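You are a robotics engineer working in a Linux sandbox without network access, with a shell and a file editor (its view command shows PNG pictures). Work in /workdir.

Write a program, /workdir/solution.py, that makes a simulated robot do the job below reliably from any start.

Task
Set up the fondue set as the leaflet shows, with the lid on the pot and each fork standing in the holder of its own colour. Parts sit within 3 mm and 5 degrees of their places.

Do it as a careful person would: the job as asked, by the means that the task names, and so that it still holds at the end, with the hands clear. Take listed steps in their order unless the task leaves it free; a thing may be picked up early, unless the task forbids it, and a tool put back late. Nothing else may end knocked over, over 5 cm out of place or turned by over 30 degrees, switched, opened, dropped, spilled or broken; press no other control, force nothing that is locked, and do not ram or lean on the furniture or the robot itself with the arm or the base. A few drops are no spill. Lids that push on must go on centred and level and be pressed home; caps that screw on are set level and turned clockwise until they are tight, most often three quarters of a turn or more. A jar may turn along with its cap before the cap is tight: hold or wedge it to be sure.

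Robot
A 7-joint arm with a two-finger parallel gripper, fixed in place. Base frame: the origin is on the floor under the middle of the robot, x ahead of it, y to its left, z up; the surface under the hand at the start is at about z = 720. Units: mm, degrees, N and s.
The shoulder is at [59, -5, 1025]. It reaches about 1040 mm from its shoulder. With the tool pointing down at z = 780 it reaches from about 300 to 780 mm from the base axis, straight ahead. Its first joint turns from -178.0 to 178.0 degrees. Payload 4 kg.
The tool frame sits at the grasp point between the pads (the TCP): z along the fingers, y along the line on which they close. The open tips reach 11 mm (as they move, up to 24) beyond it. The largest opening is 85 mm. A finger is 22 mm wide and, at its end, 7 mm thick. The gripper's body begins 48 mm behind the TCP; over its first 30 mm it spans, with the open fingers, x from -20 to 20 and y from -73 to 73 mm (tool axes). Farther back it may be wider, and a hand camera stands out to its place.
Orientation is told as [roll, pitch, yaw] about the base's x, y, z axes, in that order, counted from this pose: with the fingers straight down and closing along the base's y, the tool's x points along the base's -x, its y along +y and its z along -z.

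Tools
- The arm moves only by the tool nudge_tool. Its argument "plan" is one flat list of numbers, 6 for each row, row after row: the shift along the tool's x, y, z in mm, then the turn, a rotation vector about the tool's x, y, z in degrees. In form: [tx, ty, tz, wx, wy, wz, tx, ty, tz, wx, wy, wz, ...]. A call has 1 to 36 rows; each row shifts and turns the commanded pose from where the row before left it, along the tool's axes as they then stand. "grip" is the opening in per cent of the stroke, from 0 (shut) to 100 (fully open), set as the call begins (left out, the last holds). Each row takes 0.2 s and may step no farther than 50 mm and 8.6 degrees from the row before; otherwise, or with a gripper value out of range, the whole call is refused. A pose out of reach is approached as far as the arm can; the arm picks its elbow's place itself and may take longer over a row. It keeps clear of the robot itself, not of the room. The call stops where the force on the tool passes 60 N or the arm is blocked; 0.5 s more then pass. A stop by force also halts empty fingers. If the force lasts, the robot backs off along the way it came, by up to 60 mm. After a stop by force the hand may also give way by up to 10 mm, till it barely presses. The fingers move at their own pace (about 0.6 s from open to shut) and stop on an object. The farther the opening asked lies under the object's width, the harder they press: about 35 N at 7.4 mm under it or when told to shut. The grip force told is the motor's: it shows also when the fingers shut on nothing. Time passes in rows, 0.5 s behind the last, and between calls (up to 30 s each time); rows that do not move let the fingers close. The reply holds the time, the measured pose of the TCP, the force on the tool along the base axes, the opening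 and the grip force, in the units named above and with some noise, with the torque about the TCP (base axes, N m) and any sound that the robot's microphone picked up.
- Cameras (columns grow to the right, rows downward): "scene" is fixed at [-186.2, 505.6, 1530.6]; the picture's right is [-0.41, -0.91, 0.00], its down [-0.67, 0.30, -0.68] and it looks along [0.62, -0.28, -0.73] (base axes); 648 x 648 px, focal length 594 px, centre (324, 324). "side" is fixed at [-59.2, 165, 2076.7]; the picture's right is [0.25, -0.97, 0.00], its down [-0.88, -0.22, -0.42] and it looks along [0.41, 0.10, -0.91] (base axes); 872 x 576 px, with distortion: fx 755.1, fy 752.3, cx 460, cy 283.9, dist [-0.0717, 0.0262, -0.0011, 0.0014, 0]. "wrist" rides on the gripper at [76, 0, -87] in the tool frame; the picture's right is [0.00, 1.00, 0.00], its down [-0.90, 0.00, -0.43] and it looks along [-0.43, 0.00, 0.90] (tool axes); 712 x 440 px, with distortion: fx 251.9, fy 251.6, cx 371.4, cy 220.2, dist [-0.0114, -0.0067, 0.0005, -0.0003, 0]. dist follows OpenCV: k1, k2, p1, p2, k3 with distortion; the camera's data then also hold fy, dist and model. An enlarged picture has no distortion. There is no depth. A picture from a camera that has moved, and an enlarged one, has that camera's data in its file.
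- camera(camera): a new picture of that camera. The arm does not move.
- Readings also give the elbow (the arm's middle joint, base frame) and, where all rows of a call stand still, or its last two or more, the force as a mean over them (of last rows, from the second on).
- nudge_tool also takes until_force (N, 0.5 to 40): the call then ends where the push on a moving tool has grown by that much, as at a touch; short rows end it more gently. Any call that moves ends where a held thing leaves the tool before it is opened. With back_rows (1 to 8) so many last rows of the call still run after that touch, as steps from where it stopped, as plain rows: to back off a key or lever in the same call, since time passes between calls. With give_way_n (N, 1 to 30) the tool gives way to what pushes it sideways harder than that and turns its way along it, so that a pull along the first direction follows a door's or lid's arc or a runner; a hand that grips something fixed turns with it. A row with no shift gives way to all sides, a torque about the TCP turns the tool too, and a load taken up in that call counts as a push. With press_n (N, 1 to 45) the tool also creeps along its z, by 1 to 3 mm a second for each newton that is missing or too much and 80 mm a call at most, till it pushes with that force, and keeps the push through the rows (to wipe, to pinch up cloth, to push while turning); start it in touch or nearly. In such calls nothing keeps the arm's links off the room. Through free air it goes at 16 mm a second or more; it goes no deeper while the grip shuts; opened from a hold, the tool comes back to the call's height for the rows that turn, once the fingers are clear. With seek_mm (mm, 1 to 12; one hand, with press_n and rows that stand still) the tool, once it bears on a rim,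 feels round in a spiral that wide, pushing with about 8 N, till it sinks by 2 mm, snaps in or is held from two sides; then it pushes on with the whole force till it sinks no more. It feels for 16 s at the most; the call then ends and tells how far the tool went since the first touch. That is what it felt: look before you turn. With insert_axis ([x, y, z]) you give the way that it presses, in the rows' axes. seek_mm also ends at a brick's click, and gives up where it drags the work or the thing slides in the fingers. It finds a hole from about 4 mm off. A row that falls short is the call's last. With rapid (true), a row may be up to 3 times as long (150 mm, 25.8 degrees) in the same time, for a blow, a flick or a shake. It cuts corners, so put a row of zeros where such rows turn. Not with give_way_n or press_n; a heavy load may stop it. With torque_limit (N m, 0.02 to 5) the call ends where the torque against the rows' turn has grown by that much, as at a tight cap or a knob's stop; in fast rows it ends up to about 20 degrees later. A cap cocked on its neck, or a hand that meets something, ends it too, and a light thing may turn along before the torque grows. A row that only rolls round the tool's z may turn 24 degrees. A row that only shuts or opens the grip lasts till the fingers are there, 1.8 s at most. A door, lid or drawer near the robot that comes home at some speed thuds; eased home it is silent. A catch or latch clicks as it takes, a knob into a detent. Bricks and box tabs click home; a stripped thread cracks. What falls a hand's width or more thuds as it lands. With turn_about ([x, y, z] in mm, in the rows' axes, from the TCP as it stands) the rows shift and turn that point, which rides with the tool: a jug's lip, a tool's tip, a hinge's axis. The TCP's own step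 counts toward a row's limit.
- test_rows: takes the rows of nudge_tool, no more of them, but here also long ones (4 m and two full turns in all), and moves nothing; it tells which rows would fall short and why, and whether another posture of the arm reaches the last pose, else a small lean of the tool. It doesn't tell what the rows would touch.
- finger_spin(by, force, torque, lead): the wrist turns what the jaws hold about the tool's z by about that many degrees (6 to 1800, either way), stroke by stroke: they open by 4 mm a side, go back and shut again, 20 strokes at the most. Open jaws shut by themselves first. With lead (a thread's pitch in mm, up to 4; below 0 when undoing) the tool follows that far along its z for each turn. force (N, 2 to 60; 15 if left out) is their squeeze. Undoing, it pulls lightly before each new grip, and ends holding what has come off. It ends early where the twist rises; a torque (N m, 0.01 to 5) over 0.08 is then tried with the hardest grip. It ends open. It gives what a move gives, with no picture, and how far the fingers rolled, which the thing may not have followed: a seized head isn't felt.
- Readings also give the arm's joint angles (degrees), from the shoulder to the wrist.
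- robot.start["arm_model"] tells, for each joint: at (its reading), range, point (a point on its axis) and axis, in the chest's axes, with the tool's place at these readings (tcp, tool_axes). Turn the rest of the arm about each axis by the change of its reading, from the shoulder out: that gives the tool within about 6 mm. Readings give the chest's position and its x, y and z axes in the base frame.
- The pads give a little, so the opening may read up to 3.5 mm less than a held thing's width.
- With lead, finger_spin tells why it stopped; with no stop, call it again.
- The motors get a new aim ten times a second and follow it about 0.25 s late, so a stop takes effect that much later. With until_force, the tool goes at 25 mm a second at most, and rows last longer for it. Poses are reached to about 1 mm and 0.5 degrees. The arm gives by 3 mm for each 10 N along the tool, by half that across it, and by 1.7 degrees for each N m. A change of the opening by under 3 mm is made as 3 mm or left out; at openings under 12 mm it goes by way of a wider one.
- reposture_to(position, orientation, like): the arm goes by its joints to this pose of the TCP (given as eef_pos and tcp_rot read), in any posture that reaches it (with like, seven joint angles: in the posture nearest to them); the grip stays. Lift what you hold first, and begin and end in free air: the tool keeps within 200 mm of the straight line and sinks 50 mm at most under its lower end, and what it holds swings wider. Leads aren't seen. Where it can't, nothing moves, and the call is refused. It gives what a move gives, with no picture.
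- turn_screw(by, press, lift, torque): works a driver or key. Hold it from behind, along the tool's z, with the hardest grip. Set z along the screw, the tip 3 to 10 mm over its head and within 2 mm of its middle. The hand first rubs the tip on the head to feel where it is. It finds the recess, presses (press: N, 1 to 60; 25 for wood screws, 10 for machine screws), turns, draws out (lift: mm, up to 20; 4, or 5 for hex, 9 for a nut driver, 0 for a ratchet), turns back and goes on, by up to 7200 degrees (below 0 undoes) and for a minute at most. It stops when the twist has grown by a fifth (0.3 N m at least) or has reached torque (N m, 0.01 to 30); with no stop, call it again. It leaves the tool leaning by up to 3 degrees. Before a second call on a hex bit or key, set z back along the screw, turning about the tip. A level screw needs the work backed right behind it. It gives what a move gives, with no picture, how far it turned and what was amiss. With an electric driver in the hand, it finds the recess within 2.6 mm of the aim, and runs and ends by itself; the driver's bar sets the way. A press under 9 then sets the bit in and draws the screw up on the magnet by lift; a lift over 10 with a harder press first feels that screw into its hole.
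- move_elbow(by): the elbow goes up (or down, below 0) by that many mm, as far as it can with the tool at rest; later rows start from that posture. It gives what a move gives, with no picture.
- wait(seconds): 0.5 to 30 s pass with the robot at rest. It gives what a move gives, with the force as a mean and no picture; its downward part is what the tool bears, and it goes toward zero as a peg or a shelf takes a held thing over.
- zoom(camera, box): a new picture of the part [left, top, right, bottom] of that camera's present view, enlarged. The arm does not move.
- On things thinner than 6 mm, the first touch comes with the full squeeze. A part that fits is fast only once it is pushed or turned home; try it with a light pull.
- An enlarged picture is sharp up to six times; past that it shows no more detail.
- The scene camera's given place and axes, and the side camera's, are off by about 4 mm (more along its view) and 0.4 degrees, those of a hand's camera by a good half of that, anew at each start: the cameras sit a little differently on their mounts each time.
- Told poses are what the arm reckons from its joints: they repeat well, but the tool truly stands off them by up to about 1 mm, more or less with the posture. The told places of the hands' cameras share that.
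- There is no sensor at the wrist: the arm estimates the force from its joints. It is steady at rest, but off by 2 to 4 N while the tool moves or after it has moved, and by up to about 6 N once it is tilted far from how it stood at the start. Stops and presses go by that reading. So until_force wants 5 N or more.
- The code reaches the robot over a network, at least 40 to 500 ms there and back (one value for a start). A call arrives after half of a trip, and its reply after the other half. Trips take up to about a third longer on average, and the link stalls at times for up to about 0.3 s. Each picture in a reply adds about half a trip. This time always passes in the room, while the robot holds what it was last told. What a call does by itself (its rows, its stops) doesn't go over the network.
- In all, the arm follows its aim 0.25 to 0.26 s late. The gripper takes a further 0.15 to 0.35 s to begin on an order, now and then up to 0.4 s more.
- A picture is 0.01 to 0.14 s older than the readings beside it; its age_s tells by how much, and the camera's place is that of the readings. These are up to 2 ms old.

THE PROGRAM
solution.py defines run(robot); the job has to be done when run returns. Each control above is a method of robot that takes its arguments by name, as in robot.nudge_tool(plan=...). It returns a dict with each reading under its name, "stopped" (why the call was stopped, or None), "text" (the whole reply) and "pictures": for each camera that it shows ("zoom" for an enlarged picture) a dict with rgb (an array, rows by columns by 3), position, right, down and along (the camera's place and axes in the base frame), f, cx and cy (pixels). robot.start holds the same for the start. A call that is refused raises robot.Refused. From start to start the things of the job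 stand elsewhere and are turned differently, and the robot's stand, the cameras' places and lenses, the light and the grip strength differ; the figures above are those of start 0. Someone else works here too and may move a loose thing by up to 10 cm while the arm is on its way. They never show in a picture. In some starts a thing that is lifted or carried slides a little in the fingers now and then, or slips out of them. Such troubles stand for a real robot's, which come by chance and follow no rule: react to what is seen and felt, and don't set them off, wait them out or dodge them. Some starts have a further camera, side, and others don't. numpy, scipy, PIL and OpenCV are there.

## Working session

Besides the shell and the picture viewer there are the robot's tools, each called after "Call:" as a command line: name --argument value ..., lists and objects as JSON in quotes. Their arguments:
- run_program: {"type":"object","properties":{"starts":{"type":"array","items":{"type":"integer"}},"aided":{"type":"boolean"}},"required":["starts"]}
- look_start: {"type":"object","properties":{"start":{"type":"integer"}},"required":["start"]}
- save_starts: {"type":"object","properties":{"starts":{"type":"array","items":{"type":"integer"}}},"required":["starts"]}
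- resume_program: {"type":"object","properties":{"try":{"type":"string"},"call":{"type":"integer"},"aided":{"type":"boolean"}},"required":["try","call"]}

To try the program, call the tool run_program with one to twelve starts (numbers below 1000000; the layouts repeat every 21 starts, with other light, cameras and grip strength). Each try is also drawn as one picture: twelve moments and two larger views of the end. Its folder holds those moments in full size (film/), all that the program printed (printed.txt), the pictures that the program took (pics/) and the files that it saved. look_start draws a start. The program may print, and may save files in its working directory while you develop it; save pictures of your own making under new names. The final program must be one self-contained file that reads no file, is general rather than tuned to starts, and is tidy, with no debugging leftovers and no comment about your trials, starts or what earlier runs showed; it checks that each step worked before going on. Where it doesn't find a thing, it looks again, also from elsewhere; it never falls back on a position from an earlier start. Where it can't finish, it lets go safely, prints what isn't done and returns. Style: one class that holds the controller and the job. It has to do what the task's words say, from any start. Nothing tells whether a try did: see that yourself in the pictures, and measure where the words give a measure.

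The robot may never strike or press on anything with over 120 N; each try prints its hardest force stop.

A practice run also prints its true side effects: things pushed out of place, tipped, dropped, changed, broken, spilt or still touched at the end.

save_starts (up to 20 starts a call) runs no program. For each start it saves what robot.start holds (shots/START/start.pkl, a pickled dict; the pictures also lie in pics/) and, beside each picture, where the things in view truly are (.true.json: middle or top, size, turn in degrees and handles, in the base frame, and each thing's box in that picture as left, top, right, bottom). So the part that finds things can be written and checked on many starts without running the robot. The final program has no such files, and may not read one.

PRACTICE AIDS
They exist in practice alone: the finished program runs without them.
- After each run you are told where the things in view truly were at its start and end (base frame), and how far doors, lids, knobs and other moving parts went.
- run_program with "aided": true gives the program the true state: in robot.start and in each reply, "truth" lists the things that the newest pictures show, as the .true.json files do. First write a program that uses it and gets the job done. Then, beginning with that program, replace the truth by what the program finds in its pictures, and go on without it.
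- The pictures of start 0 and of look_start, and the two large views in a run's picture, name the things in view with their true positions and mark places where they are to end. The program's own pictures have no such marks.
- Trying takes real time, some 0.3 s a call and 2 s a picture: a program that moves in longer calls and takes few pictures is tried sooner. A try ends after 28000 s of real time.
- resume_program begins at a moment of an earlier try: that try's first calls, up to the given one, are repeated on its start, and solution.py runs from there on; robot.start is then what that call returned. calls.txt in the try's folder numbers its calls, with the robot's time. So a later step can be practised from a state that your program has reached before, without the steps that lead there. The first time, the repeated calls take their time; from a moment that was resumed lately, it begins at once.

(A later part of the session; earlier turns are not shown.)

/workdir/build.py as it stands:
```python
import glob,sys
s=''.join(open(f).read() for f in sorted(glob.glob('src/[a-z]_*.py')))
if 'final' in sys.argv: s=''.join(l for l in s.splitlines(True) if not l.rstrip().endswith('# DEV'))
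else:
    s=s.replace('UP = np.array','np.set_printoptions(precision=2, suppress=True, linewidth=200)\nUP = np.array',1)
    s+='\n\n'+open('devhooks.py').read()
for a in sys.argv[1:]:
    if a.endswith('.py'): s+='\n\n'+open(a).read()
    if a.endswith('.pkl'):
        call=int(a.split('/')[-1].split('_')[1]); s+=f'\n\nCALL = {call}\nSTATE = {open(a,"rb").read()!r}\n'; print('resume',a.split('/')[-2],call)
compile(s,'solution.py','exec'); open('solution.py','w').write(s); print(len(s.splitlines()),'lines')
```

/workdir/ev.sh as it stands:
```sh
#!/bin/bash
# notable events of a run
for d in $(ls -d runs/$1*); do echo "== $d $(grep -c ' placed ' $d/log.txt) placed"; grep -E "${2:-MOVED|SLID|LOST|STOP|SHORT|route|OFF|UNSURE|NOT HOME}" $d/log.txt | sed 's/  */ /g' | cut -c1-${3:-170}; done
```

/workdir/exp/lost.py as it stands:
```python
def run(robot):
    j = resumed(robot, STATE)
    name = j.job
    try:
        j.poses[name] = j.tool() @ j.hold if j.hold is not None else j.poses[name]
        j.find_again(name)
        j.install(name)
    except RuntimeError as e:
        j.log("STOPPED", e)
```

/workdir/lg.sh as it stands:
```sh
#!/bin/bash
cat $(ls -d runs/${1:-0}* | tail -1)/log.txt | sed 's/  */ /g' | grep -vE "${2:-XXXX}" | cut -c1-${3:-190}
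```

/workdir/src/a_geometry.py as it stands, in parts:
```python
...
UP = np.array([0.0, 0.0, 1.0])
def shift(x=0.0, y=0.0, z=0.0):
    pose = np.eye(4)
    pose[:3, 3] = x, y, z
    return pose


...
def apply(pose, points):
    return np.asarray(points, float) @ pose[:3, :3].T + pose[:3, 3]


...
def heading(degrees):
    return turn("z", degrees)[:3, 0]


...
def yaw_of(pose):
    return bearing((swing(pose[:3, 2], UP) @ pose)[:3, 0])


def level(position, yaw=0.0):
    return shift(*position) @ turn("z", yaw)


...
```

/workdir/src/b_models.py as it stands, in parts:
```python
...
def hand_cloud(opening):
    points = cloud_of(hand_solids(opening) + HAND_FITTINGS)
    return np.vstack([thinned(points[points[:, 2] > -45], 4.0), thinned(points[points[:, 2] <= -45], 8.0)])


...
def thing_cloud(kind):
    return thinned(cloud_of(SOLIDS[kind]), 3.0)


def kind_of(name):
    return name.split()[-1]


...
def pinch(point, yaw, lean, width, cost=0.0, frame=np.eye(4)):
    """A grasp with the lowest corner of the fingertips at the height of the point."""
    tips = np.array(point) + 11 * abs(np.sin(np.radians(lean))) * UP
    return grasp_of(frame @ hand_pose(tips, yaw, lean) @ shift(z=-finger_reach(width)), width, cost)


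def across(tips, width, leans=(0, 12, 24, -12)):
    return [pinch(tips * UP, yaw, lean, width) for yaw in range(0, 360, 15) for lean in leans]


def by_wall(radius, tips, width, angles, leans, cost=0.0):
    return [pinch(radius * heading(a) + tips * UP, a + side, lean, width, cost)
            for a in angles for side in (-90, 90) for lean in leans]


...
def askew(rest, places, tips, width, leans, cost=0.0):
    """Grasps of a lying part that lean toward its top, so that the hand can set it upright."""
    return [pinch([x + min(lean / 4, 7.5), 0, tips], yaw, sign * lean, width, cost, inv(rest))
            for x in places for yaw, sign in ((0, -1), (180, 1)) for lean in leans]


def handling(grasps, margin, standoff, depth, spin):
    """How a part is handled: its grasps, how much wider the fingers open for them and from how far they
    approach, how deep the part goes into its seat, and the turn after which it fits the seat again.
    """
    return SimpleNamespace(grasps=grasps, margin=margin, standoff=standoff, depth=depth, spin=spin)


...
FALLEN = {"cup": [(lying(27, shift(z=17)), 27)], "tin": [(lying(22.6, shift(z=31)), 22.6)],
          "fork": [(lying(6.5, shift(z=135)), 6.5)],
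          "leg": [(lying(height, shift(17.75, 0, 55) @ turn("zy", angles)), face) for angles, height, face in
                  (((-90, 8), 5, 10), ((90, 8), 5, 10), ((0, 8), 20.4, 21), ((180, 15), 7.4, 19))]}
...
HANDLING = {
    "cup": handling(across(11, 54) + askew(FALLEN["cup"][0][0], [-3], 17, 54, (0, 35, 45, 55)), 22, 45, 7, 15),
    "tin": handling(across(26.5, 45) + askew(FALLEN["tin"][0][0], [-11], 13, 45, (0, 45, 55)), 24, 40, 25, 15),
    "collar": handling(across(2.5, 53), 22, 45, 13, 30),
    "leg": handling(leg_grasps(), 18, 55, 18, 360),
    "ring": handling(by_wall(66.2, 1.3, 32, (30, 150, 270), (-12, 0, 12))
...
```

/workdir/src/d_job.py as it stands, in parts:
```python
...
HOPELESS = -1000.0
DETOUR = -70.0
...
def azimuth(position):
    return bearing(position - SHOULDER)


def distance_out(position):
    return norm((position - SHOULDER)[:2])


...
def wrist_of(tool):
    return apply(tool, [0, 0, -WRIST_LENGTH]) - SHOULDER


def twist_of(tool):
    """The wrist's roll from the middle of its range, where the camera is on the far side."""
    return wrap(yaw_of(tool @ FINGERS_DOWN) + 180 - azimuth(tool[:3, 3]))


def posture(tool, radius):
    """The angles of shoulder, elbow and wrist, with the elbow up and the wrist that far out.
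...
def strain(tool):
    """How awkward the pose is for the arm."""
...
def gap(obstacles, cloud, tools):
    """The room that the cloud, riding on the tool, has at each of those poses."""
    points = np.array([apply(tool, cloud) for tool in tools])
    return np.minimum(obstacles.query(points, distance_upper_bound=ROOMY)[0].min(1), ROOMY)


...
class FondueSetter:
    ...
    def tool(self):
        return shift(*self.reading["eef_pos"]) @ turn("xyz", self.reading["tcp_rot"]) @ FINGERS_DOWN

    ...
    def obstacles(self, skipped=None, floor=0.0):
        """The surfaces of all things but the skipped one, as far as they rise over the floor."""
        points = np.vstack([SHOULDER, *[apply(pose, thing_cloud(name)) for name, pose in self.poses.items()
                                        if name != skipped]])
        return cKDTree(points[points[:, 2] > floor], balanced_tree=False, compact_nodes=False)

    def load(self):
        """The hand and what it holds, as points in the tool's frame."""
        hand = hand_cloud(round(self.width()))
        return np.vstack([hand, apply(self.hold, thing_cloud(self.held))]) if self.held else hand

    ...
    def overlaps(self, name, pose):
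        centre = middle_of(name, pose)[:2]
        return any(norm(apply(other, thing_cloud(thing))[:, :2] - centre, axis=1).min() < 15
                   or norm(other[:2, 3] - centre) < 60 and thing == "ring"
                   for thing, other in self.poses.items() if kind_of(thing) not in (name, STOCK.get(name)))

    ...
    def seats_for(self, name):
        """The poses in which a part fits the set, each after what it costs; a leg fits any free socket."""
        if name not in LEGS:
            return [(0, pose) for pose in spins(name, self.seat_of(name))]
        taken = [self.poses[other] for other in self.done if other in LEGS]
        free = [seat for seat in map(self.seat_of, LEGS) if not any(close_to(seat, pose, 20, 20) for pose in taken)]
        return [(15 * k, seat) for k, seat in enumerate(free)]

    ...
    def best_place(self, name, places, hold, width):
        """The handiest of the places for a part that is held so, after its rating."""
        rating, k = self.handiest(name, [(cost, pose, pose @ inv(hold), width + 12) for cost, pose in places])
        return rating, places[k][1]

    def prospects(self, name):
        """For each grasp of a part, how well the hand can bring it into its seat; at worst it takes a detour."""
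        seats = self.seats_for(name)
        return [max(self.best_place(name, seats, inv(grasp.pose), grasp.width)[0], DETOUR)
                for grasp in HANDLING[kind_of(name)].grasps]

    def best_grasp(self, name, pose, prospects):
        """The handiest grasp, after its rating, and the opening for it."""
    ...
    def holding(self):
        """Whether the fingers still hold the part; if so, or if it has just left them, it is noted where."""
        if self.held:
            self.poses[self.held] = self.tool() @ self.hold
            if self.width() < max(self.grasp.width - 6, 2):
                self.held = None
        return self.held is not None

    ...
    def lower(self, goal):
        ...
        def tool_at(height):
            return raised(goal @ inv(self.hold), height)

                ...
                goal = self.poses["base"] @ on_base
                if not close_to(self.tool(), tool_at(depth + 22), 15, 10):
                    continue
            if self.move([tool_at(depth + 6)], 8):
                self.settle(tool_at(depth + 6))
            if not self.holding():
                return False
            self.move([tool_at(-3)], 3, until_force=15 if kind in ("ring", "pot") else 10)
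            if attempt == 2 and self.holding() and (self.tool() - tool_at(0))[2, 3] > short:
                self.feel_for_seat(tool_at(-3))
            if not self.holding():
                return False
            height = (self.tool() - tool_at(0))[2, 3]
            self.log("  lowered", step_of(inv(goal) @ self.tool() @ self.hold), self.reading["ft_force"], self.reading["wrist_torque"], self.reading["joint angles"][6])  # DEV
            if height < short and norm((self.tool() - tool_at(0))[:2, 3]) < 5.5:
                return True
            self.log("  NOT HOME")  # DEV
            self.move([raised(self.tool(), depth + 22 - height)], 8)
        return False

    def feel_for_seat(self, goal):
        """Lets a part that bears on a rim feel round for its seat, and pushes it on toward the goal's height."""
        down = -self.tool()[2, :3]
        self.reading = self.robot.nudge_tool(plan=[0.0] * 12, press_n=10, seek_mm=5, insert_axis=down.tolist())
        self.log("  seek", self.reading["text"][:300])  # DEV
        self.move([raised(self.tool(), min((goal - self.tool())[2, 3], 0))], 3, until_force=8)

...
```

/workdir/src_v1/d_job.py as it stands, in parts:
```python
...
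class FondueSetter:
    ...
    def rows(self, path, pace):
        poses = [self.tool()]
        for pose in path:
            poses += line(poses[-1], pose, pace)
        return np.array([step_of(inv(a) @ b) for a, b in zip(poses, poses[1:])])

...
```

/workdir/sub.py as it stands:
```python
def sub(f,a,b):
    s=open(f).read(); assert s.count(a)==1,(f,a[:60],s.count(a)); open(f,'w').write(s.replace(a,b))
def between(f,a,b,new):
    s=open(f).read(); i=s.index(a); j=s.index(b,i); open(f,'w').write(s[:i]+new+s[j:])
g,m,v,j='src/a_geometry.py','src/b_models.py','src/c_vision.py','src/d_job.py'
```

```bash
cd /workdir && cat t20.py | head -40; cat > t30.py <<'E'
from dev import *
exec(''.join(l for l in open('src/d_job.py') if not l.rstrip().endswith('# DEV')))
st=pickle.load(open('runs/034_start100/state_37_lost_cup.pkl','rb'))
J=FondueSetter.__new__(FondueSetter); vars(J).update(st); J.unreached=[]
pose=level([189.5,264.6,720],0); J.poses['cup']=pose
obs=J.obstacles('cup',723); rows=[]
for yaw in range(0,360,15):
  for lean in (0,12,24,36,-12,-24,-36):
    g=pinch(11*UP,yaw,lean,54); t=pose@g.pose; tools=[t@shift(z=-45*s) for s in (0,.3,.6,1)]
    p=posture(t,norm(wrist_of(t)[:2]))
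    rows.append((round(gap(obs,hand_cloud(63),tools).min(),1),yaw,lean,round(strain(t)),round(strain(tools[-1])),np.round(p).tolist(),round(twist_of(t))))
for r in sorted(rows,reverse=True)[:24]: print(r)
print(); print([r for r in rows if r[3]<1000 and r[0]>1])
E
python3 t30.py; python3 -c "
import pickle,glob
s=pickle.load(open(glob.glob('shots/0/start.pkl')[0],'rb')); print([ (j['range']) for j in s['arm_model']['joints']] if isinstance(s['arm_model'],dict) and 'joints' in s['arm_model'] else s['arm_model'])"; grep -h "MOVED" runs/02[367]*/log.txt | sed 's/  */ /g' | cut -c1-150 | head -30
```

```text
import sys,glob,collections
exec(open('solution.py').read())
def planner(f):
    j=FondueSetter.__new__(FondueSetter); vars(j).update(pickle.load(open(f,'rb'))); j.log=lambda *a:None; j.unreached=[]; return j
def sequence(j,name,pose):
    out=[]
    for _ in range(4):
        j.poses[name]=pose
        r,g,op=j.best_grasp(name,pose,j.prospects(name))
        if r==HOPELESS: return out+['nograsp'],False
        j.held,j.grasp,j.hold=name,g,inv(g.pose)
        r2,goal=j.best_place(name,j.seats_for(name),j.hold,g.width)
        out.append(f"lean{tilt_of(pose@g.pose@FINGERS_DOWN):.0f}({r-max(r2,DETOUR):.0f})")
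        if r2>DETOUR: return out+[f'seat lean{tilt_of(goal@g.pose@FINGERS_DOWN):.0f}({r2:.0f})'],True
        pose=j.spare_pose(name)
        if pose is None: return out+['nospare'],False
        out.append(f"spare{np.round(pose[:3,3]).astype(int).tolist()}t{tilt_of(pose):.0f}")
    return out+['loop'],False
if __name__=='__main__':
  rng=np.random.default_rng(0); pat=sys.argv[1]; fs=sorted(glob.glob(f'runs/017_start*/state_*try_{pat}.pkl')); ok=0;N=int(sys.argv[2])
  for k in range(N):
    j=planner(fs[rng.integers(len(fs))]); name=j.job; kind=kind_of(name)
    while True:
        a,b=j.homes[name][:3,3],j.seat_of(name)[:3,3]; p=a+(b-a)*rng.uniform(0,1)**1.5+rng.normal(size=3)*45
        ri=rng.integers(len(FALLEN[kind])); on=norm(p[:2]-j.poses['base'][:2,3])<PLATE_RADIUS
        pose=level([p[0],p[1],TABLE+PLATE_TOP*on],rng.uniform(0,360))@FALLEN[kind][ri][0]
        if gap(j.obstacles(name,TABLE+PLATE_TOP*on+2),thing_cloud(name),[pose])[0]>2: break
    t=time.time(); s,good=sequence(j,name,pose); ok+=good
    if not good or len(sys.argv)>3: print(name,'rest',ri,'plate' if on else 'table','r',round(distance_out(p)),'top',round(wrap(bearing(pose[:3,2])-azimuth(p))),'gap',round(gap(j.obstacles(name,TABLE+PLATE_TOP*on+2),thing_cloud(name),[pose])[0]),*s,f'{time.time()-t:.0f}s')
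  print(ok,'of',N)
(np.float64(25.0), 60, -24, 1000, 1000, [46.0, 161.0, -51.0], 176)
(np.float64(25.0), 60, -36, 1000, 1000, [65.0, 163.0, -83.0], 176)
(np.float64(25.0), 45, -24, 1000, 1000, [44.0, 158.0, -44.0], 161)
(np.float64(25.0), 45, -36, 1000, 1000, [62.0, 163.0, -73.0], 160)
(np.float64(25.0), 30, -24, 1000, 1000, [41.0, 153.0, -34.0], 145)
(np.float64(25.0), 30, -36, 1000, 1000, [55.0, 158.0, -54.0], 145)
(np.float64(24.1), 240, 36, 1000, 1000, [65.0, 163.0, -83.0], -4)
(np.float64(23.7), 225, 36, 1000, 1000, [62.0, 163.0, -73.0], -20)
(np.float64(20.7), 255, 36, 1000, 1000, [64.0, 163.0, -79.0], 12)
(np.float64(20.7), 210, 36, 1000, 1000, [55.0, 158.0, -54.0], -35)
(np.float64(20.7), 75, -36, 1000, 1000, [64.0, 163.0, -79.0], -168)
(np.float64(18.8), 15, -36, 1000, 1000, [48.0, 149.0, -39.0], 129)
(np.float64(18.4), 75, -24, 1000, 1000, [45.0, 160.0, -48.0], -169)
(np.float64(18.3), 195, 36, 1000, 1000, [48.0, 149.0, -39.0], -51)
(np.float64(16.3), 15, -24, 1000, 1000, [40.0, 147.0, -27.0], 130)
(np.float64(11.7), 270, 36, 1000, 1000, [61.0, 163.0, -68.0], 27)
(np.float64(11.7), 90, -36, 1000, 1000, [61.0, 163.0, -68.0], -153)
(np.float64(11.0), 60, -12, 1000, 1000, [35.0, 148.0, -15.0], 176)
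(np.float64(10.8), 15, -12, 1000, 1000, [35.0, 143.0, -11.0], 130)
(np.float64(10.5), 45, -12, 1000, 1000, [35.0, 147.0, -14.0], 161)
(np.float64(10.1), 180, 36, 13, 12, [46.0, 140.0, 35.0], -66)
(np.float64(10.1), 0, -36, 14, 12, [46.0, 140.0, 35.0], 114)
(np.float64(9.8), 90, -24, 1000, 1000, [43.0, 156.0, -40.0], -153)
(np.float64(8.1), 0, -24, 1000, 11, [39.0, 141.0, 24.0], 115)

[(np.float64(10.1), 0, -36, 14, 12, [46.0, 140.0, 35.0], 114), (np.float64(1.1), 60, 0, 24, 10, [35.0, 135.0, 10.0], 176), (np.float64(3.6), 165, 36, 10, 10, [46.0, 131.0, 37.0], -81), (np.float64(10.1), 180, 36, 13, 12, [46.0, 140.0, 35.0], -66), (np.float64(3.6), 345, -36, 10, 10, [46.0, 131.0, 37.0], 99)]
{'at': [-5.94, 29.44, -42.44, 66.75, 19.36, 90.57, 147.6], 'range': [[-175.0, 175.0], [-126.0, 126.0], [-175.0, 175.0], [2.0, 145.0], [-175.0, 175.0], [-117.0, 117.0], [-175.0, 175.0]], 'point': [[60.0, 0.0, -128.4], [59.4, -5.3, 0.0], [161.6, -22.4, 183.2], [261.2, -28.0, 368.5], [434.0, 88.6, 372.9], [523.4, 145.5, 374.0], [523.4, 145.7, 206.5]], 'axis': [[0.0, 0.0, 1.0], [0.1035, 0.9946, 0.0], [-0.4889, 0.0509, -0.8709], [-0.5081, 0.7949, 0.3317], [-0.8445, -0.5354, -0.0106], [-0.5354, 0.8446, 0.0002], [-0.0004, -0.0005, 1.0]], 'slides': [False, False, False, False, False, False, False], 'tcp': [523.4, 145.8, 64.5], 'tool_axes': [[-1.0, 0.0004, -0.0004], [0.0004, 1.0, 0.0005], [0.0004, 0.0005, -1.0]]}
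 293.9 #154 MOVED pot ring [342.0, 484.0, 737.0] -> [531.0, 404.0, 734.0] tilt 7 job ring tcp [443.7, 504.3, 1025.0]
 129.5 #64 MOVED fuel tin [355.0, 252.0, 767.0] -> [375.0, 270.0, 738.0] tilt 0 job tin tcp [349.7, 421.8, 1024.2]
 167.6 #86 MOVED fuel tin [376.0, 270.0, 766.0] -> [359.0, 261.0, 738.0] tilt 0 job tin tcp [359.7, 431.1, 1025.1]
 204.6 #107 MOVED fuel tin [359.0, 261.0, 766.0] -> [428.0, 261.0, 744.0] tilt 20 job tin tcp [367.6, 442.7, 1023.8]
 285.7 #145 MOVED pot ring [335.0, 566.0, 725.0] -> [367.0, 510.0, 725.0] tilt 0 job ring tcp [403.6, 553.7, 790.4]
 459.4 #240 MOVED white fondue fork [250.0, 415.0, 862.0] -> [748.0, -218.0, 6.0] tilt 90 job white fork tcp [225.3, 422.5, 1024.6]
 114.9 #48 MOVED burner cup [179.0, 297.0, 754.0] -> [-43.0, 227.0, 60.0] tilt 0 job cup tcp [120.3, 417.0, 1024.5]
 114.9 #48 MOVED white fondue fork [241.0, 346.0, 808.0] -> [251.0, 355.0, 808.0] tilt 7 job cup tcp [120.3, 417.0, 1024.5]
 99.5 #46 MOVED burner cup [296.0, 300.0, 754.0] -> [309.0, 317.0, 734.0] tilt 0 job cup tcp [212.0, 406.2, 1025.4]
 193.8 #104 MOVED flame collar [473.0, 141.0, 749.0] -> [446.0, 242.0, 735.0] tilt 14 job collar tcp [416.1, 373.6, 1025.4]
 265.1 #146 MOVED bowed leg [569.0, 584.0, 802.0] -> [697.0, 431.0, 725.0] tilt 90 job first leg tcp [507.4, 502.8, 1038.1]
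 360.7 #189 MOVED bowed leg [465.0, 148.0, 751.0] -> [458.0, 151.0, 725.0] tilt 90 job first leg tcp [448.5, 286.0, 1025.0]
 444.9 #230 MOVED bowed leg [535.0, 623.0, 803.0] -> [644.0, 496.0, 725.0] tilt 90 job second leg tcp [454.3, 592.8, 1038.3]
 194.0 #100 MOVED bowed leg [564.0, 495.0, 803.0] -> [634.0, 482.0, 734.0] tilt 71 job first leg tcp [468.0, 519.6, 1037.4]
 324.1 #163 MOVED bowed leg [528.0, 533.0, 802.0] -> [588.0, 592.0, 725.0] tilt 90 job second leg tcp [397.0, 552.5, 1038.2]
 731.7 #366 MOVED white fondue fork [285.0, 272.0, 862.0] -> [234.0, 289.0, 6.0] tilt 90 job white fork tcp [205.3, 381.0, 1024.6]
 892.8 #450 MOVED blue fondue fork [254.0, 301.0, 862.0] -> [234.0, 258.0, 6.0] tilt 90 job blue fork tcp [225.4, 339.6, 1025.1]
1033.8 #521 MOVED yellow fondue fork [223.0, 330.0, 862.0] -> [144.0, 302.0, 6.0] tilt 90 job yellow fork tcp [151.1, 423.7, 1025.1]
 191.8 #86 MOVED flame collar [437.0, 83.0, 748.0] -> [420.0, 183.0, 728.0] tilt 0 job collar tcp [380.6, 308.4, 1024.3]
 272.4 #127 MOVED bowed leg [534.0, 550.0, 803.0] -> [536.0, 553.0, 787.0] tilt 11 job first leg tcp [405.2, 600.5, 1037.6]
 547.9 #260 MOVED green fondue fork [257.0, 365.0, 862.0] -> [343.0, 381.0, 726.0] tilt 90 job green fork tcp [248.5, 441.9, 1025.3]
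 927.6 #404 MOVED white fondue fork [221.0, 339.0, 862.0] -> [425.0, 255.0, 735.0] tilt 90 job white fork tcp [320.1, 359.1, 1024.3]
1107.4 #481 MOVED blue fondue fork [195.0, 373.0, 862.0] -> [187.0, 306.0, 726.0] tilt 90 job blue fork tcp [159.2, 409.0, 1025.7]
1203.7 #523 MOVED yellow fondue fork [173.0, 410.0, 808.0] -> [170.0, 409.0, 808.0] tilt 5 job orange fork tcp [209.7, 563.8, 1024.0]
1203.7 #523 MOVED orange fondue fork [203.0, 432.0, 862.0] -> [18.0, 753.0, 6.0] tilt 90 job orange fork tcp [209.7, 563.8, 1024.0]
1328.8 #577 MOVED yellow fondue fork [166.0, 406.0, 862.0] -> [-181.0, 138.0, 52.0] tilt 90 job yellow fork tcp [124.8, 484.0, 1024.5]
 111.5 #46 MOVED burner cup [309.0, 237.0, 754.0] -> [317.0, 247.0, 734.0] tilt 0 job cup tcp [244.6, 355.3, 1025.3]
 246.3 #122 MOVED bowed leg [548.0, 525.0, 803.0] -> [632.0, 462.0, 725.0] tilt 90 job first leg tcp [449.7, 541.9, 1037.8]
 340.0 #164 MOVED bowed leg [511.0, 560.0, 803.0] -> [547.0, 575.0, 736.0] tilt 86 job second leg tcp [380.3, 602.1, 1038.7]
 742.9 #363 MOVED green fondue fork [284.0, 330.0, 862.0] -> [349.0, 203.0, 726.0] tilt 90 job green fork tcp [229.8, 427.9, 1025.0]
```

```bash
cd /workdir && cat > t31.py <<'E'
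import sys,glob,collections
from multiprocessing import Pool
from dev import *
exec(''.join(l for l in open('src/d_job.py') if not l.rstrip().endswith('# DEV')))
def planner(f):
    j=FondueSetter.__new__(FondueSetter); vars(j).update(pickle.load(open(f,'rb'))); j.unreached=[]; return j
def one(a):
    pat,k=a; rng=np.random.default_rng(k); fs=sorted(glob.glob(f'runs/03[4]_start*/state_*try_{pat}.pkl')+glob.glob(f'runs/027_start*/state_*try_{pat}.pkl'))
    j=planner(fs[rng.integers(len(fs))]); name=j.job; home=j.homes[name]
    edge=min(j.homes[n][0,3]+j.homes[n][1,3] for n in ('cup','tin','collar'))-10
    for _ in range(200):
        p=home[:3,3]+rng.uniform(40,100)*heading(rng.uniform(0,360)); pose=level(p,yaw_of(home)+rng.uniform(-30,30))
        if p[0]+p[1]>edge and not j.overlaps(name,pose) and gap(j.obstacles(name),thing_cloud(name),[pose])[0]>4: break
    else: return pat,'skip',None
    j.poses[name]=pose; part=HANDLING[kind_of(name)]
    r,g,op=j.best_grasp(name,pose,[0]*len(part.grasps) if part.spin<=30 else j.prospects(name))
    info=(round(distance_out(p)),round(azimuth(p)),{n:round(gap(cKDTree(apply(q,thing_cloud(n))),thing_cloud(name),[pose])[0]) for n,q in j.poses.items() if n!=name and gap(cKDTree(apply(q,thing_cloud(n))),thing_cloud(name),[pose])[0]<25})
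    if r==HOPELESS: return pat,'nograsp',info
    j.held,j.grasp,j.hold=name,g,inv(g.pose)
    r2,goal=j.best_place(name,j.seats_for(name),j.hold,g.width)
    return pat,('ok' if g.cost==0 else 'makeshift') if r2>DETOUR else 'detour',info
if __name__=='__main__':
    with Pool(8) as P: R=P.map(one,[(p,k) for p in sys.argv[2:] for k in range(int(sys.argv[1]))])
    for p in sys.argv[2:]:
        print(p,dict(collections.Counter(r[1] for r in R if r[0]==p))); print('   ',[r[1:] for r in R if r[0]==p and r[1] in('nograsp','detour')][:8])
E
time OMP_NUM_THREADS=1 python3 t31.py 80 cup tin collar ring pot lid
```

```text
cup {'ok': 75, 'nograsp': 5}
    [('nograsp', (300, 59, {'block': 6, 'white fork': 18})), ('nograsp', (297, 58, {'block': 6, 'white fork': 16})), ('nograsp', (344, 54, {'block': 7, 'blue fork': 17})), ('nograsp', (294, 61, {'block': 12})), ('nograsp', (299, 60, {'block': 9, 'white fork': 21}))]
tin {'ok': 80}
    []
collar {'ok': 80}
    []
ring {'ok': 80}
    []
pot {'ok': 80}
    []
lid {'ok': 80}
    []
real	1m39.962s
user	3m3.308s
sys	0m2.533s
```

```bash
cd /workdir && python3 - <<'E'
from sub import *
sub(m,'''def across(tips, width, leans=(0, 12, 24, -12)):
    return [pinch(tips * UP, yaw, lean, width) for yaw in range(0, 360, 15) for lean in leans]
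''','''def across(tips, width, leans=(0, 12, 24, -12), cost=0.0):
    return [pinch(tips * UP, yaw, lean, width, cost) for yaw in range(0, 360, 15) for lean in leans]
''')
sub(m,'''    "cup": handling(across(11, 54) + askew(FALLEN["cup"][0][0], [-3], 17, 54, (0, 35, 45, 55)), 22, 45, 7, 15),
''','''    "cup": handling(across(11, 54) + across(11, 54, (36, -24, -36), 20)
                    + askew(FALLEN["cup"][0][0], [-3], 17, 54, (0, 35, 45, 55)), 22, 45, 7, 15),
''')
E
OMP_NUM_THREADS=1 python3 t31.py 240 cup; cp src/b_models.py /tmp/b.py; python3 - <<'E'
from sub import *
sub(m,''' + across(11, 54, (36, -24, -36), 20)
''',''' + across(11, 54, (36, -24, -36), 20) + by_wall(25.5, 12, 3, range(0, 360, 30), (0, 18, -18, 36, -36), 30)
''')
E
OMP_NUM_THREADS=1 python3 t31.py 240 cup; cp /tmp/b.py src/b_models.py
```

```text
cup {'ok': 226, 'makeshift': 7, 'nograsp': 7}
    [('nograsp', (300, 59, {'block': 6, 'white fork': 18})), ('nograsp', (297, 58, {'block': 6, 'white fork': 16})), ('nograsp', (344, 54, {'block': 7, 'blue fork': 17})), ('nograsp', (299, 60, {'block': 9, 'white fork': 21})), ('nograsp', (295, 58, {'block': 9, 'white fork': 20})), ('nograsp', (301, 63, {'block': 9, 'blue fork': 21})), ('nograsp', (298, 59, {'block': 7, 'white fork': 19}))]
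cup {'ok': 220, 'makeshift': 20}
    []
```

```bash
cd /workdir && python3 - <<'E'
from sub import *
sub(m,''' + across(11, 54, (36, -24, -36), 20)
''',''' + across(11, 54, (36, -24, -36), 20)
                    + by_wall(24.2, 12, 6, range(0, 360, 30), (0, 18, -18, 36, -36), 30)
''')
E
OMP_NUM_THREADS=1 python3 t31.py 240 cup; python3 build.py exp/lost.py runs/034_start100/state_37_lost_cup.pkl
```

```text
cup {'ok': 219, 'makeshift': 21}
    []
resume 034_start100 37
1766 lines
```

Call:
resume_program --try "034_start100" --call 37 --aided true

```text
start 100: the program ran to its end; ended at 149 s after 32 calls; force stops 0; side effects: none; picture: runs/036_start100/film.png
truly, at the start (base frame, mm): fondue stand base middle [479.0, 245.0, 749.0], turned -45.0 degrees; burner cup middle [212.0, 213.0, 734.0], turned -33.0 degrees; fuel tin middle [290.0, 177.0, 738.0], turned 21.0 degrees; flame collar middle [496.0, 22.0, 728.0], turned -18.0 degrees; bowed leg middle [444.0, 571.0, 781.0], turned 42.0 degrees; bowed leg middle [479.0, 532.0, 781.0], turned 42.0 degrees; bowed leg middle [513.0, 494.0, 781.0], turned 42.0 degrees; pot ring middle [342.0, 413.0, 725.0], turned -23.0 degrees; fondue pot middle [790.0, 67.0, 751.0], turned -19.0 degrees; pot lid middle [607.0, -59.0, 740.0], turned -35.0 degrees; red fondue fork middle [254.0, 338.0, 808.0], turned -45.0 degrees; yellow fondue fork middle [192.0, 338.0, 808.0], turned -45.0 degrees; green fondue fork middle [284.0, 308.0, 808.0], turned -45.0 degrees; blue fondue fork middle [222.0, 307.0, 808.0], turned -45.0 degrees; white fondue fork middle [253.0, 277.0, 808.0], turned -45.0 degrees; orange fondue fork middle [223.0, 369.0, 808.0], turned -45.0 degrees
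truly, at the end (base frame, mm): fondue stand base middle [479.0, 245.0, 749.0], turned -45.0 degrees; burner cup middle [479.0, 246.0, 743.0], turned -163.0 degrees; fuel tin middle [290.0, 177.0, 738.0], turned 21.0 degrees; flame collar middle [496.0, 22.0, 728.0], turned -18.0 degrees; bowed leg middle [444.0, 571.0, 781.0], turned 42.0 degrees; bowed leg middle [479.0, 532.0, 781.0], turned 42.0 degrees; bowed leg middle [513.0, 494.0, 781.0], turned 42.0 degrees; pot ring middle [342.0, 413.0, 725.0], turned -23.0 degrees; fondue pot middle [790.0, 67.0, 751.0], turned -19.0 degrees; pot lid middle [607.0, -59.0, 740.0], turned -35.0 degrees; red fondue fork middle [254.0, 338.0, 808.0], turned -45.0 degrees; yellow fondue fork middle [192.0, 338.0, 808.0], turned -45.0 degrees; green fondue fork middle [284.0, 308.0, 808.0], turned -45.0 degrees; blue fondue fork middle [222.0, 307.0, 808.0], turned -45.0 degrees; white fondue fork middle [253.0, 277.0, 808.0], turned -45.0 degrees; orange fondue fork middle [223.0, 369.0, 808.0], turned -45.0 degrees
```

```bash
cd /workdir && ./lg.sh 036 options
```

```text
 100.0 #46 on stack cup 0.0
 100.0 #46 again cup [(0.41, [190, 265, 736], 1), (0.41, [190, 265, 736], 1), (0.31, [188, 270, 747], 13), (0.23, [86, 5, 742], 21)] [([190.0, 265.0, 734.0], 0)]
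 112.7 #52 closely cup 0.56 [189.2 264.07 734.41] TRUE-mine [ 0.8 0.9 -0.4] tilt 0/0.1
 112.7 #52 grasp cup twist 82.71 lean 36.05 bend 41.56 width 6 cost 30
 126.0 #55 fit cup [ 0.82 0.49 -0.02 -0.01 0.07 0.06] support 0.5
 126.0 #55 TRUE-mine [-0. 0.4 -0.4] tilt 0/0.1
 130.2 #57 gripped 7.2 [-0.21 0.71 0.38 0.24 0.19 0.09] [-1.5, -0.4, 3.0] 26.1
 131.5 #59 hold SLID [ 1.25 -1.33 -0.86 -1.08 -1.89 -0.09] foot [ 0.01 -0.62 -0.98] [0.4 0.48 0.47 0.47 0.12 0.1 0.09] 7.2
 131.5 #59 TRUE-mine [-3.8 3.1 -0.2] in tool [ 4.1 0.7 -2.7] tilt 2/2.0 OFF
 131.5 #59 lower cup twist -18.13 lean 33.93 bend 93.94
 131.5 #59 way cup 140 100
 140.7 #63 hold SLID [ 1.69 -0.42 -0.58 -3.11 0.15 -0.3 ] foot [ 1.92 1.57 -1.97] [0.4 0.48 0.48 0.48 0.19 0.2 0.2 ] 7.2
 140.7 #63 TRUE-mine [3.3 2.4 0.7] in tool [ 2.7 -1.5 -2.7] tilt 2/2.4 OFF
 140.7 #64 fit base [ 0.49 0.26 -0.22 -0.11 -0.02 -0.02] support 0.67
 145.2 #66 lowered [ 1.4 -0.51 0.04 0.06 -0.68 -0.02] [-1.8, 0.3, 7.9] [-0.23, 0.3, 0.1] -4.8
 148.8 #69 fit cup [-1.05 -0.28 0. 0.25 1.14 0. ] support 0.63
 148.8 #69 placed cup [ 0.33 -0.8 0.03 0.33 0.35 -0.02] TRUE-mine [2.1 0.9 0.1] tilt 0/0.5
```

```bash
cd /workdir && for s in 101 102 103 105 106 108 109 110 111 112; do ./ev.sh 034_start$s "LOST|STOPPED|SHORT|route|NOT HOME|UNSEATED|UNFOLD|closely|spare|left the|blocked" 150; done | grep -v "UNFOLD.*#1 " | head -90
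```

```text
== runs/034_start101 15 placed
 0.9 #1 UNFOLD [70.2, 19.2, -0.8, 89.2, 0.2, 71.5, 109.0]
== runs/034_start102 15 placed
 1.0 #1 UNFOLD [-28.4, 23.7, -67.7, 79.3, 21.8, 91.1, 142.9]
 312.8 #137 STOP stopped in row 11: the held thing left the tool; the commanded pose is [429.0, 345.0, 871.0] [-0.3, 1.8, 0.4] 0.0
 312.8 #137 LOST third leg [429. 345. 871.]
 352.5 #150 closely third leg 0.09 [288. 527.31 769.7 ] 
 365.5 #156 closely third leg 0.12 [513.48 308.51 734.25] 
 430.7 #172 closely third leg 0.5 [502.7 402.59 726.2 ] 
 430.7 #172 UNSEATED third leg [-125.94 -179.1 -3.52 -85.56 -27.93 37.55] 
 451.1 #180 spare [(32, [407.0, 120.0, 725.0], 90), (32, [358.0, 199.0, 725.0], 90), (31, [408.0, 6.0, 725.0], 90), (31, [368.0, 112.0, 725.0], 90)]
 484.4 #194 closely third leg 0.54 [405.93 69.26 726.28] 
 484.4 #194 UNSEATED third leg [111.59 6.58 -4.09 -86.29 22.77 -24.99] 
 523.1 #209 NOT HOME
 537.5 #217 NOT HOME
== runs/034_start103 15 placed
 1.0 #1 UNFOLD [44.1, 14.2, -2.3, 81.2, 0.5, 84.5, 133.4]
 112.4 #41 STOP stopped in row 4: the held thing left the tool; the commanded pose is [319.1, 200.5, 773.7] [1.5, -0.7, -0.3] 42.9
 112.4 #41 LOST cup [319.1 200.5 773.7]
 140.7 #54 closely cup 0.56 [314.16 200.84 734.44] 
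 140.7 #54 UNSEATED cup [-235.65 -45.28 -8.67 -0.21 -0.08 0.31] 
 226.5 #96 STOP stopped in row 4: the held thing left the tool; the commanded pose is [500.5, 46.0, 763.3] [0.9, -1.0, -1.2] 40.7
 226.5 #96 LOST collar [500.5 46. 763.3]
 255.2 #109 closely collar 0.62 [498.51 45.6 729.29] 
 255.2 #109 UNSEATED collar [-102.3 -180.26 -35.66 0.51 1.73 3.28] 
 341.1 #151 LOST second leg [554.5 517.5 855.6]
 377.5 #164 closely second leg 0.51 [549.83 510.44 780.35] 
 377.5 #164 UNSEATED second leg [187.25 -54.14 3.03 2.98 5.54 -57.83] 
== runs/034_start105 15 placed
 1.0 #1 UNFOLD [-31.6, 24.2, -67.4, 83.6, 22.3, 86.8, 144.8]
== runs/034_start106 15 placed
 0.9 #1 UNFOLD [-42.1, 25.4, -64.5, 91.6, 23.3, 77.9, 154.7]
== runs/034_start108 15 placed
 1.3 #1 UNFOLD [54.1, 17.6, -2.3, 91.6, 0.8, 70.8, 123.4]
 453.8 #258 STOP stopped in row 19: the held thing left the tool; the commanded pose is [441.5, 223.9, 962.7] [1.4, 0.8, -0.9] 0.0
 453.8 #258 LOST blue fork [441.5 223.9 962.7]
 476.4 #271 closely blue fork 0.73 [441.63 171.15 726.13] 
 476.4 #271 UNSEATED blue fork [ 85.25 55.25 -3.08 1.7 -89.66 1.71] 
== runs/034_start109 15 placed
 0.9 #1 UNFOLD [58.7, 16.3, -2.3, 83.3, 0.7, 80.4, 118.9]
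== runs/034_start110 15 placed
 1.1 #1 UNFOLD [21.7, 27.7, -17.8, 75.7, 8.4, 77.9, 140.6]
== runs/034_start111 15 placed
 1.4 #1 UNFOLD [63.5, 17.9, 0.3, 89.3, -0.1, 72.8, 116.8]
 289.4 #148 LOST ring [304.9 473.5 789.5]
 314.4 #161 closely ring 0.62 [335.84 446. 725.45] 
 314.4 #161 UNSEATED ring [184.2 187.81 -93.97 0.16 -0.03 18.02] 
 332.0 #170 STOP stopped in row 5: the held thing left the tool; the commanded pose is [312.1, 500.0, 850.1] [0.4, -1.4, -3.2] 0.0
 332.0 #170 LOST ring [312.1 500. 850.1]
 356.5 #183 closely ring 0.59 [328.9 464.39 725.5 ] 
 356.5 #183 UNSEATED ring [200.88 198.61 -93.92 0.21 -0.07 16.61] 
 527.0 #273 UNFOLD [-55.7, 70.4, -87.0, 93.4, 31.1, 64.4, 66.7]
== runs/034_start112 15 placed
 1.1 #1 UNFOLD [0.0, 20.9, -35.9, 93.0, 12.8, 70.2, 141.5]
```

```bash
cd /workdir && sed 's/  */ /g' runs/034_start102/log.txt | awk '$1>484 && $1<562' | grep -vE "^ [0-9.]+ #[0-9]+ $" | cut -c1-200; echo;  sed 's/  */ /g' runs/034_start103/log.txt | awk '$1>330 && $1<400' | grep -vE "^ [0-9.]+ #[0-9]+ $|options" | cut -c1-200; echo; sed 's/  */ /g' runs/034_start111/log.txt | awk '$1>515 && $1<545' | grep -vE "^ [0-9.]+ #[0-9]+ $|options" | cut -c1-200
```

```text
 484.4 #194 options [0.54 0.54 0.53 0.17 0.17 0.19 0.19 0.17 0.15 0.11 0.17 0.11]
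 484.4 #194 closely third leg 0.54 [405.93 69.26 726.28] 
 484.4 #194 UNSEATED third leg [111.59 6.58 -4.09 -86.29 22.77 -24.99] 
 484.4 #194 grasp third leg twist -94.98 lean 53.2 bend 58.36 width 14 cost 0.0
 497.2 #197 fit third leg [-0.15 -0.07 3.88 -0.22 1.53 0.01] support 0.47
 504.7 #200 gripped 15.2 [-1.08 0.23 0.1 -0.15 0.39 0.12] [-1.7, 0.9, 3.9] 32.5
 506.6 #202 hold SLID [ 1.25 0.16 0.61 0.08 -1.81 3.25] foot [-0.27 -1.3 -0.17] [0.33 0.46 0.45 0.34 0.29 0.2 0.22] 14.8
 506.6 #202 lower third leg twist -74.24 lean 37.92 bend 42.5
 506.6 #202 way third leg 40 0
 515.9 #206 hold SLID [ 1.81 1.52 0.09 5.28 -2.2 4.01] foot [ 0.23 -6.28 -2.12] [0.34 0.61 0.38 0.36 0.28 0.27 0.2 ] 14.8
 515.9 #207 fit base [-0.98 -1.8 0.47 -0.15 -0.02 -0.08] support 0.64
 523.1 #209 STOP stopped in row 10: the force on the tool changed by as much as was ask [453.3, 202.6, 798.4] [-1.7, 1.3, 2.0] 14.8
 523.1 #209 lowered [-0.66 0.64 3.81 0.1 0.53 -0.33] [-1.7, 1.3, 2.0] [-0.23, 0.13, 0.01] -64.8
 523.1 #209 NOT HOME
 525.2 #210 way third leg 40 0
 530.1 #214 hold SLID [ 2.08 1.45 0.18 4.43 -3.14 3.33] foot [-0.78 -5.11 -2.19] [0.32 0.66 0.65 0.33 0.28 0.32 0.21] 14.8
 530.1 #215 fit base [-0.19 0.46 -0.09 -0.07 -0. -0.05] support 0.66
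 537.5 #217 STOP stopped in row 11: the force on the tool changed by as much as was ask [452.7, 203.4, 797.9] [-1.4, 1.5, 1.7] 14.4
 537.5 #217 lowered [-0.33 0.07 3.4 0.2 0.42 0.28] [-1.4, 1.5, 1.7] [-0.1, 0.09, 0.08] -66.1
 537.5 #217 NOT HOME
 539.7 #218 way third leg 40 0
 544.5 #222 hold SLID [ 3.14 0.98 -0.52 2.54 -4.61 2.7 ] foot [-1.62 -3.15 -3.11] [0.29 0.68 0.29 0.38 0.17 0.19 0.23] 14.4
 544.5 #223 fit base [-0.38 -0.2 0.55 -0.04 -0.02 0.01] support 0.67
 551.9 #225 STOP stopped in row 10: the force on the tool changed by as much as was ask [452.5, 202.6, 797.1] [-2.4, 2.7, 1.2] 14.0

 333.6 #147 fit second leg [ 1.32 0.54 0.03 -0.11 -0.28 -0.65] support 0.77
 339.4 #149 gripped 10.0 [-0.47 -0.27 -1.25 0.13 0.05 -0.01] [0.8, -2.1, 1.8] 43.5
 341.1 #151 hold SLID [-8.69 -0.26 24.17 0.38 -3.09 0.23] foot [-13.36 -1.01 21.81] [0. 0. 0. 0. 0.77 0.79 0.46] 0.0
 341.1 #151 LOST second leg [554.5 517.5 855.6]
 355.1 #158 on stack second leg 0.22
 355.1 #158 again second leg [(0.39, [549, 509, 779], 8), (0.38, [550, 509, 780], 8), (0.21, [534, 314, 773], 11), (0.17, [383, 564, 740], 86)] []
 377.5 #164 closely second leg 0.51 [549.83 510.44 780.35] 
 377.5 #164 UNSEATED second leg [187.25 -54.14 3.03 2.98 5.54 -57.83] 
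 377.5 #164 grasp second leg twist 0.5 lean 13.97 bend 51.82 width 10 cost 10
 387.2 #167 fit second leg [ 2.62 0.62 0.02 0.05 -1.75 0.3 ] support 0.74
 394.4 #170 gripped 10.0 [ 0.2 -0.04 0.3 0.16 0.38 -0.22] [1.1, -1.7, 1.0] 43.4
 396.1 #172 hold firm [-0.07 -1.11 0.02 -0.42 -0.48 0.14] foot [-0.78 -0.6 -0.34] [0.6 0.6 0.6 0.6 0.51 0.32 0.31] 10.0
 396.1 #172 lower second leg twist 71.11 lean 20.86 bend 50.8
 396.1 #172 way second leg 40 0

 521.6 #269 lowered [-0.93 0.42 1.21 -0.18 0.26 0.06] [0.1, 0.7, 8.4] [0.01, 0.68, -0.22] 63.6
 525.1 #272 fit white fork [ 0.67 -0.98 0.02 0.14 -0.09 0. ] support 0.71
 525.1 #272 placed white fork [-0.26 -0.58 1.25 0.02 0.18 0.06] 
 525.1 #272 grasp red fork twist 29.59 lean 4.56 bend 38.03 width 13 cost 0.0
 527.0 #273 UNFOLD [-55.7, 70.4, -87.0, 93.4, 31.1, 64.4, 66.7]
 543.9 #279 fit red fork [ 0.57 -0.04 -0.01 -0.24 -0.14 -0. ] support 0.86
```

```bash
cd /workdir && python3 - <<'E'
from sub import *
sub(j,'''            if attempt == 2 and self.holding() and (self.tool() - tool_at(0))[2, 3] > short:
                self.feel_for_seat(tool_at(-3))
''','''            if attempt == 2 and self.holding() and (self.tool() - tool_at(0))[2, 3] > short:
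                self.feel_for_seat(tool_at(-3))
                short = max(short, depth / 3)
''')
E
python3 build.py
```

```text
1752 lines
```

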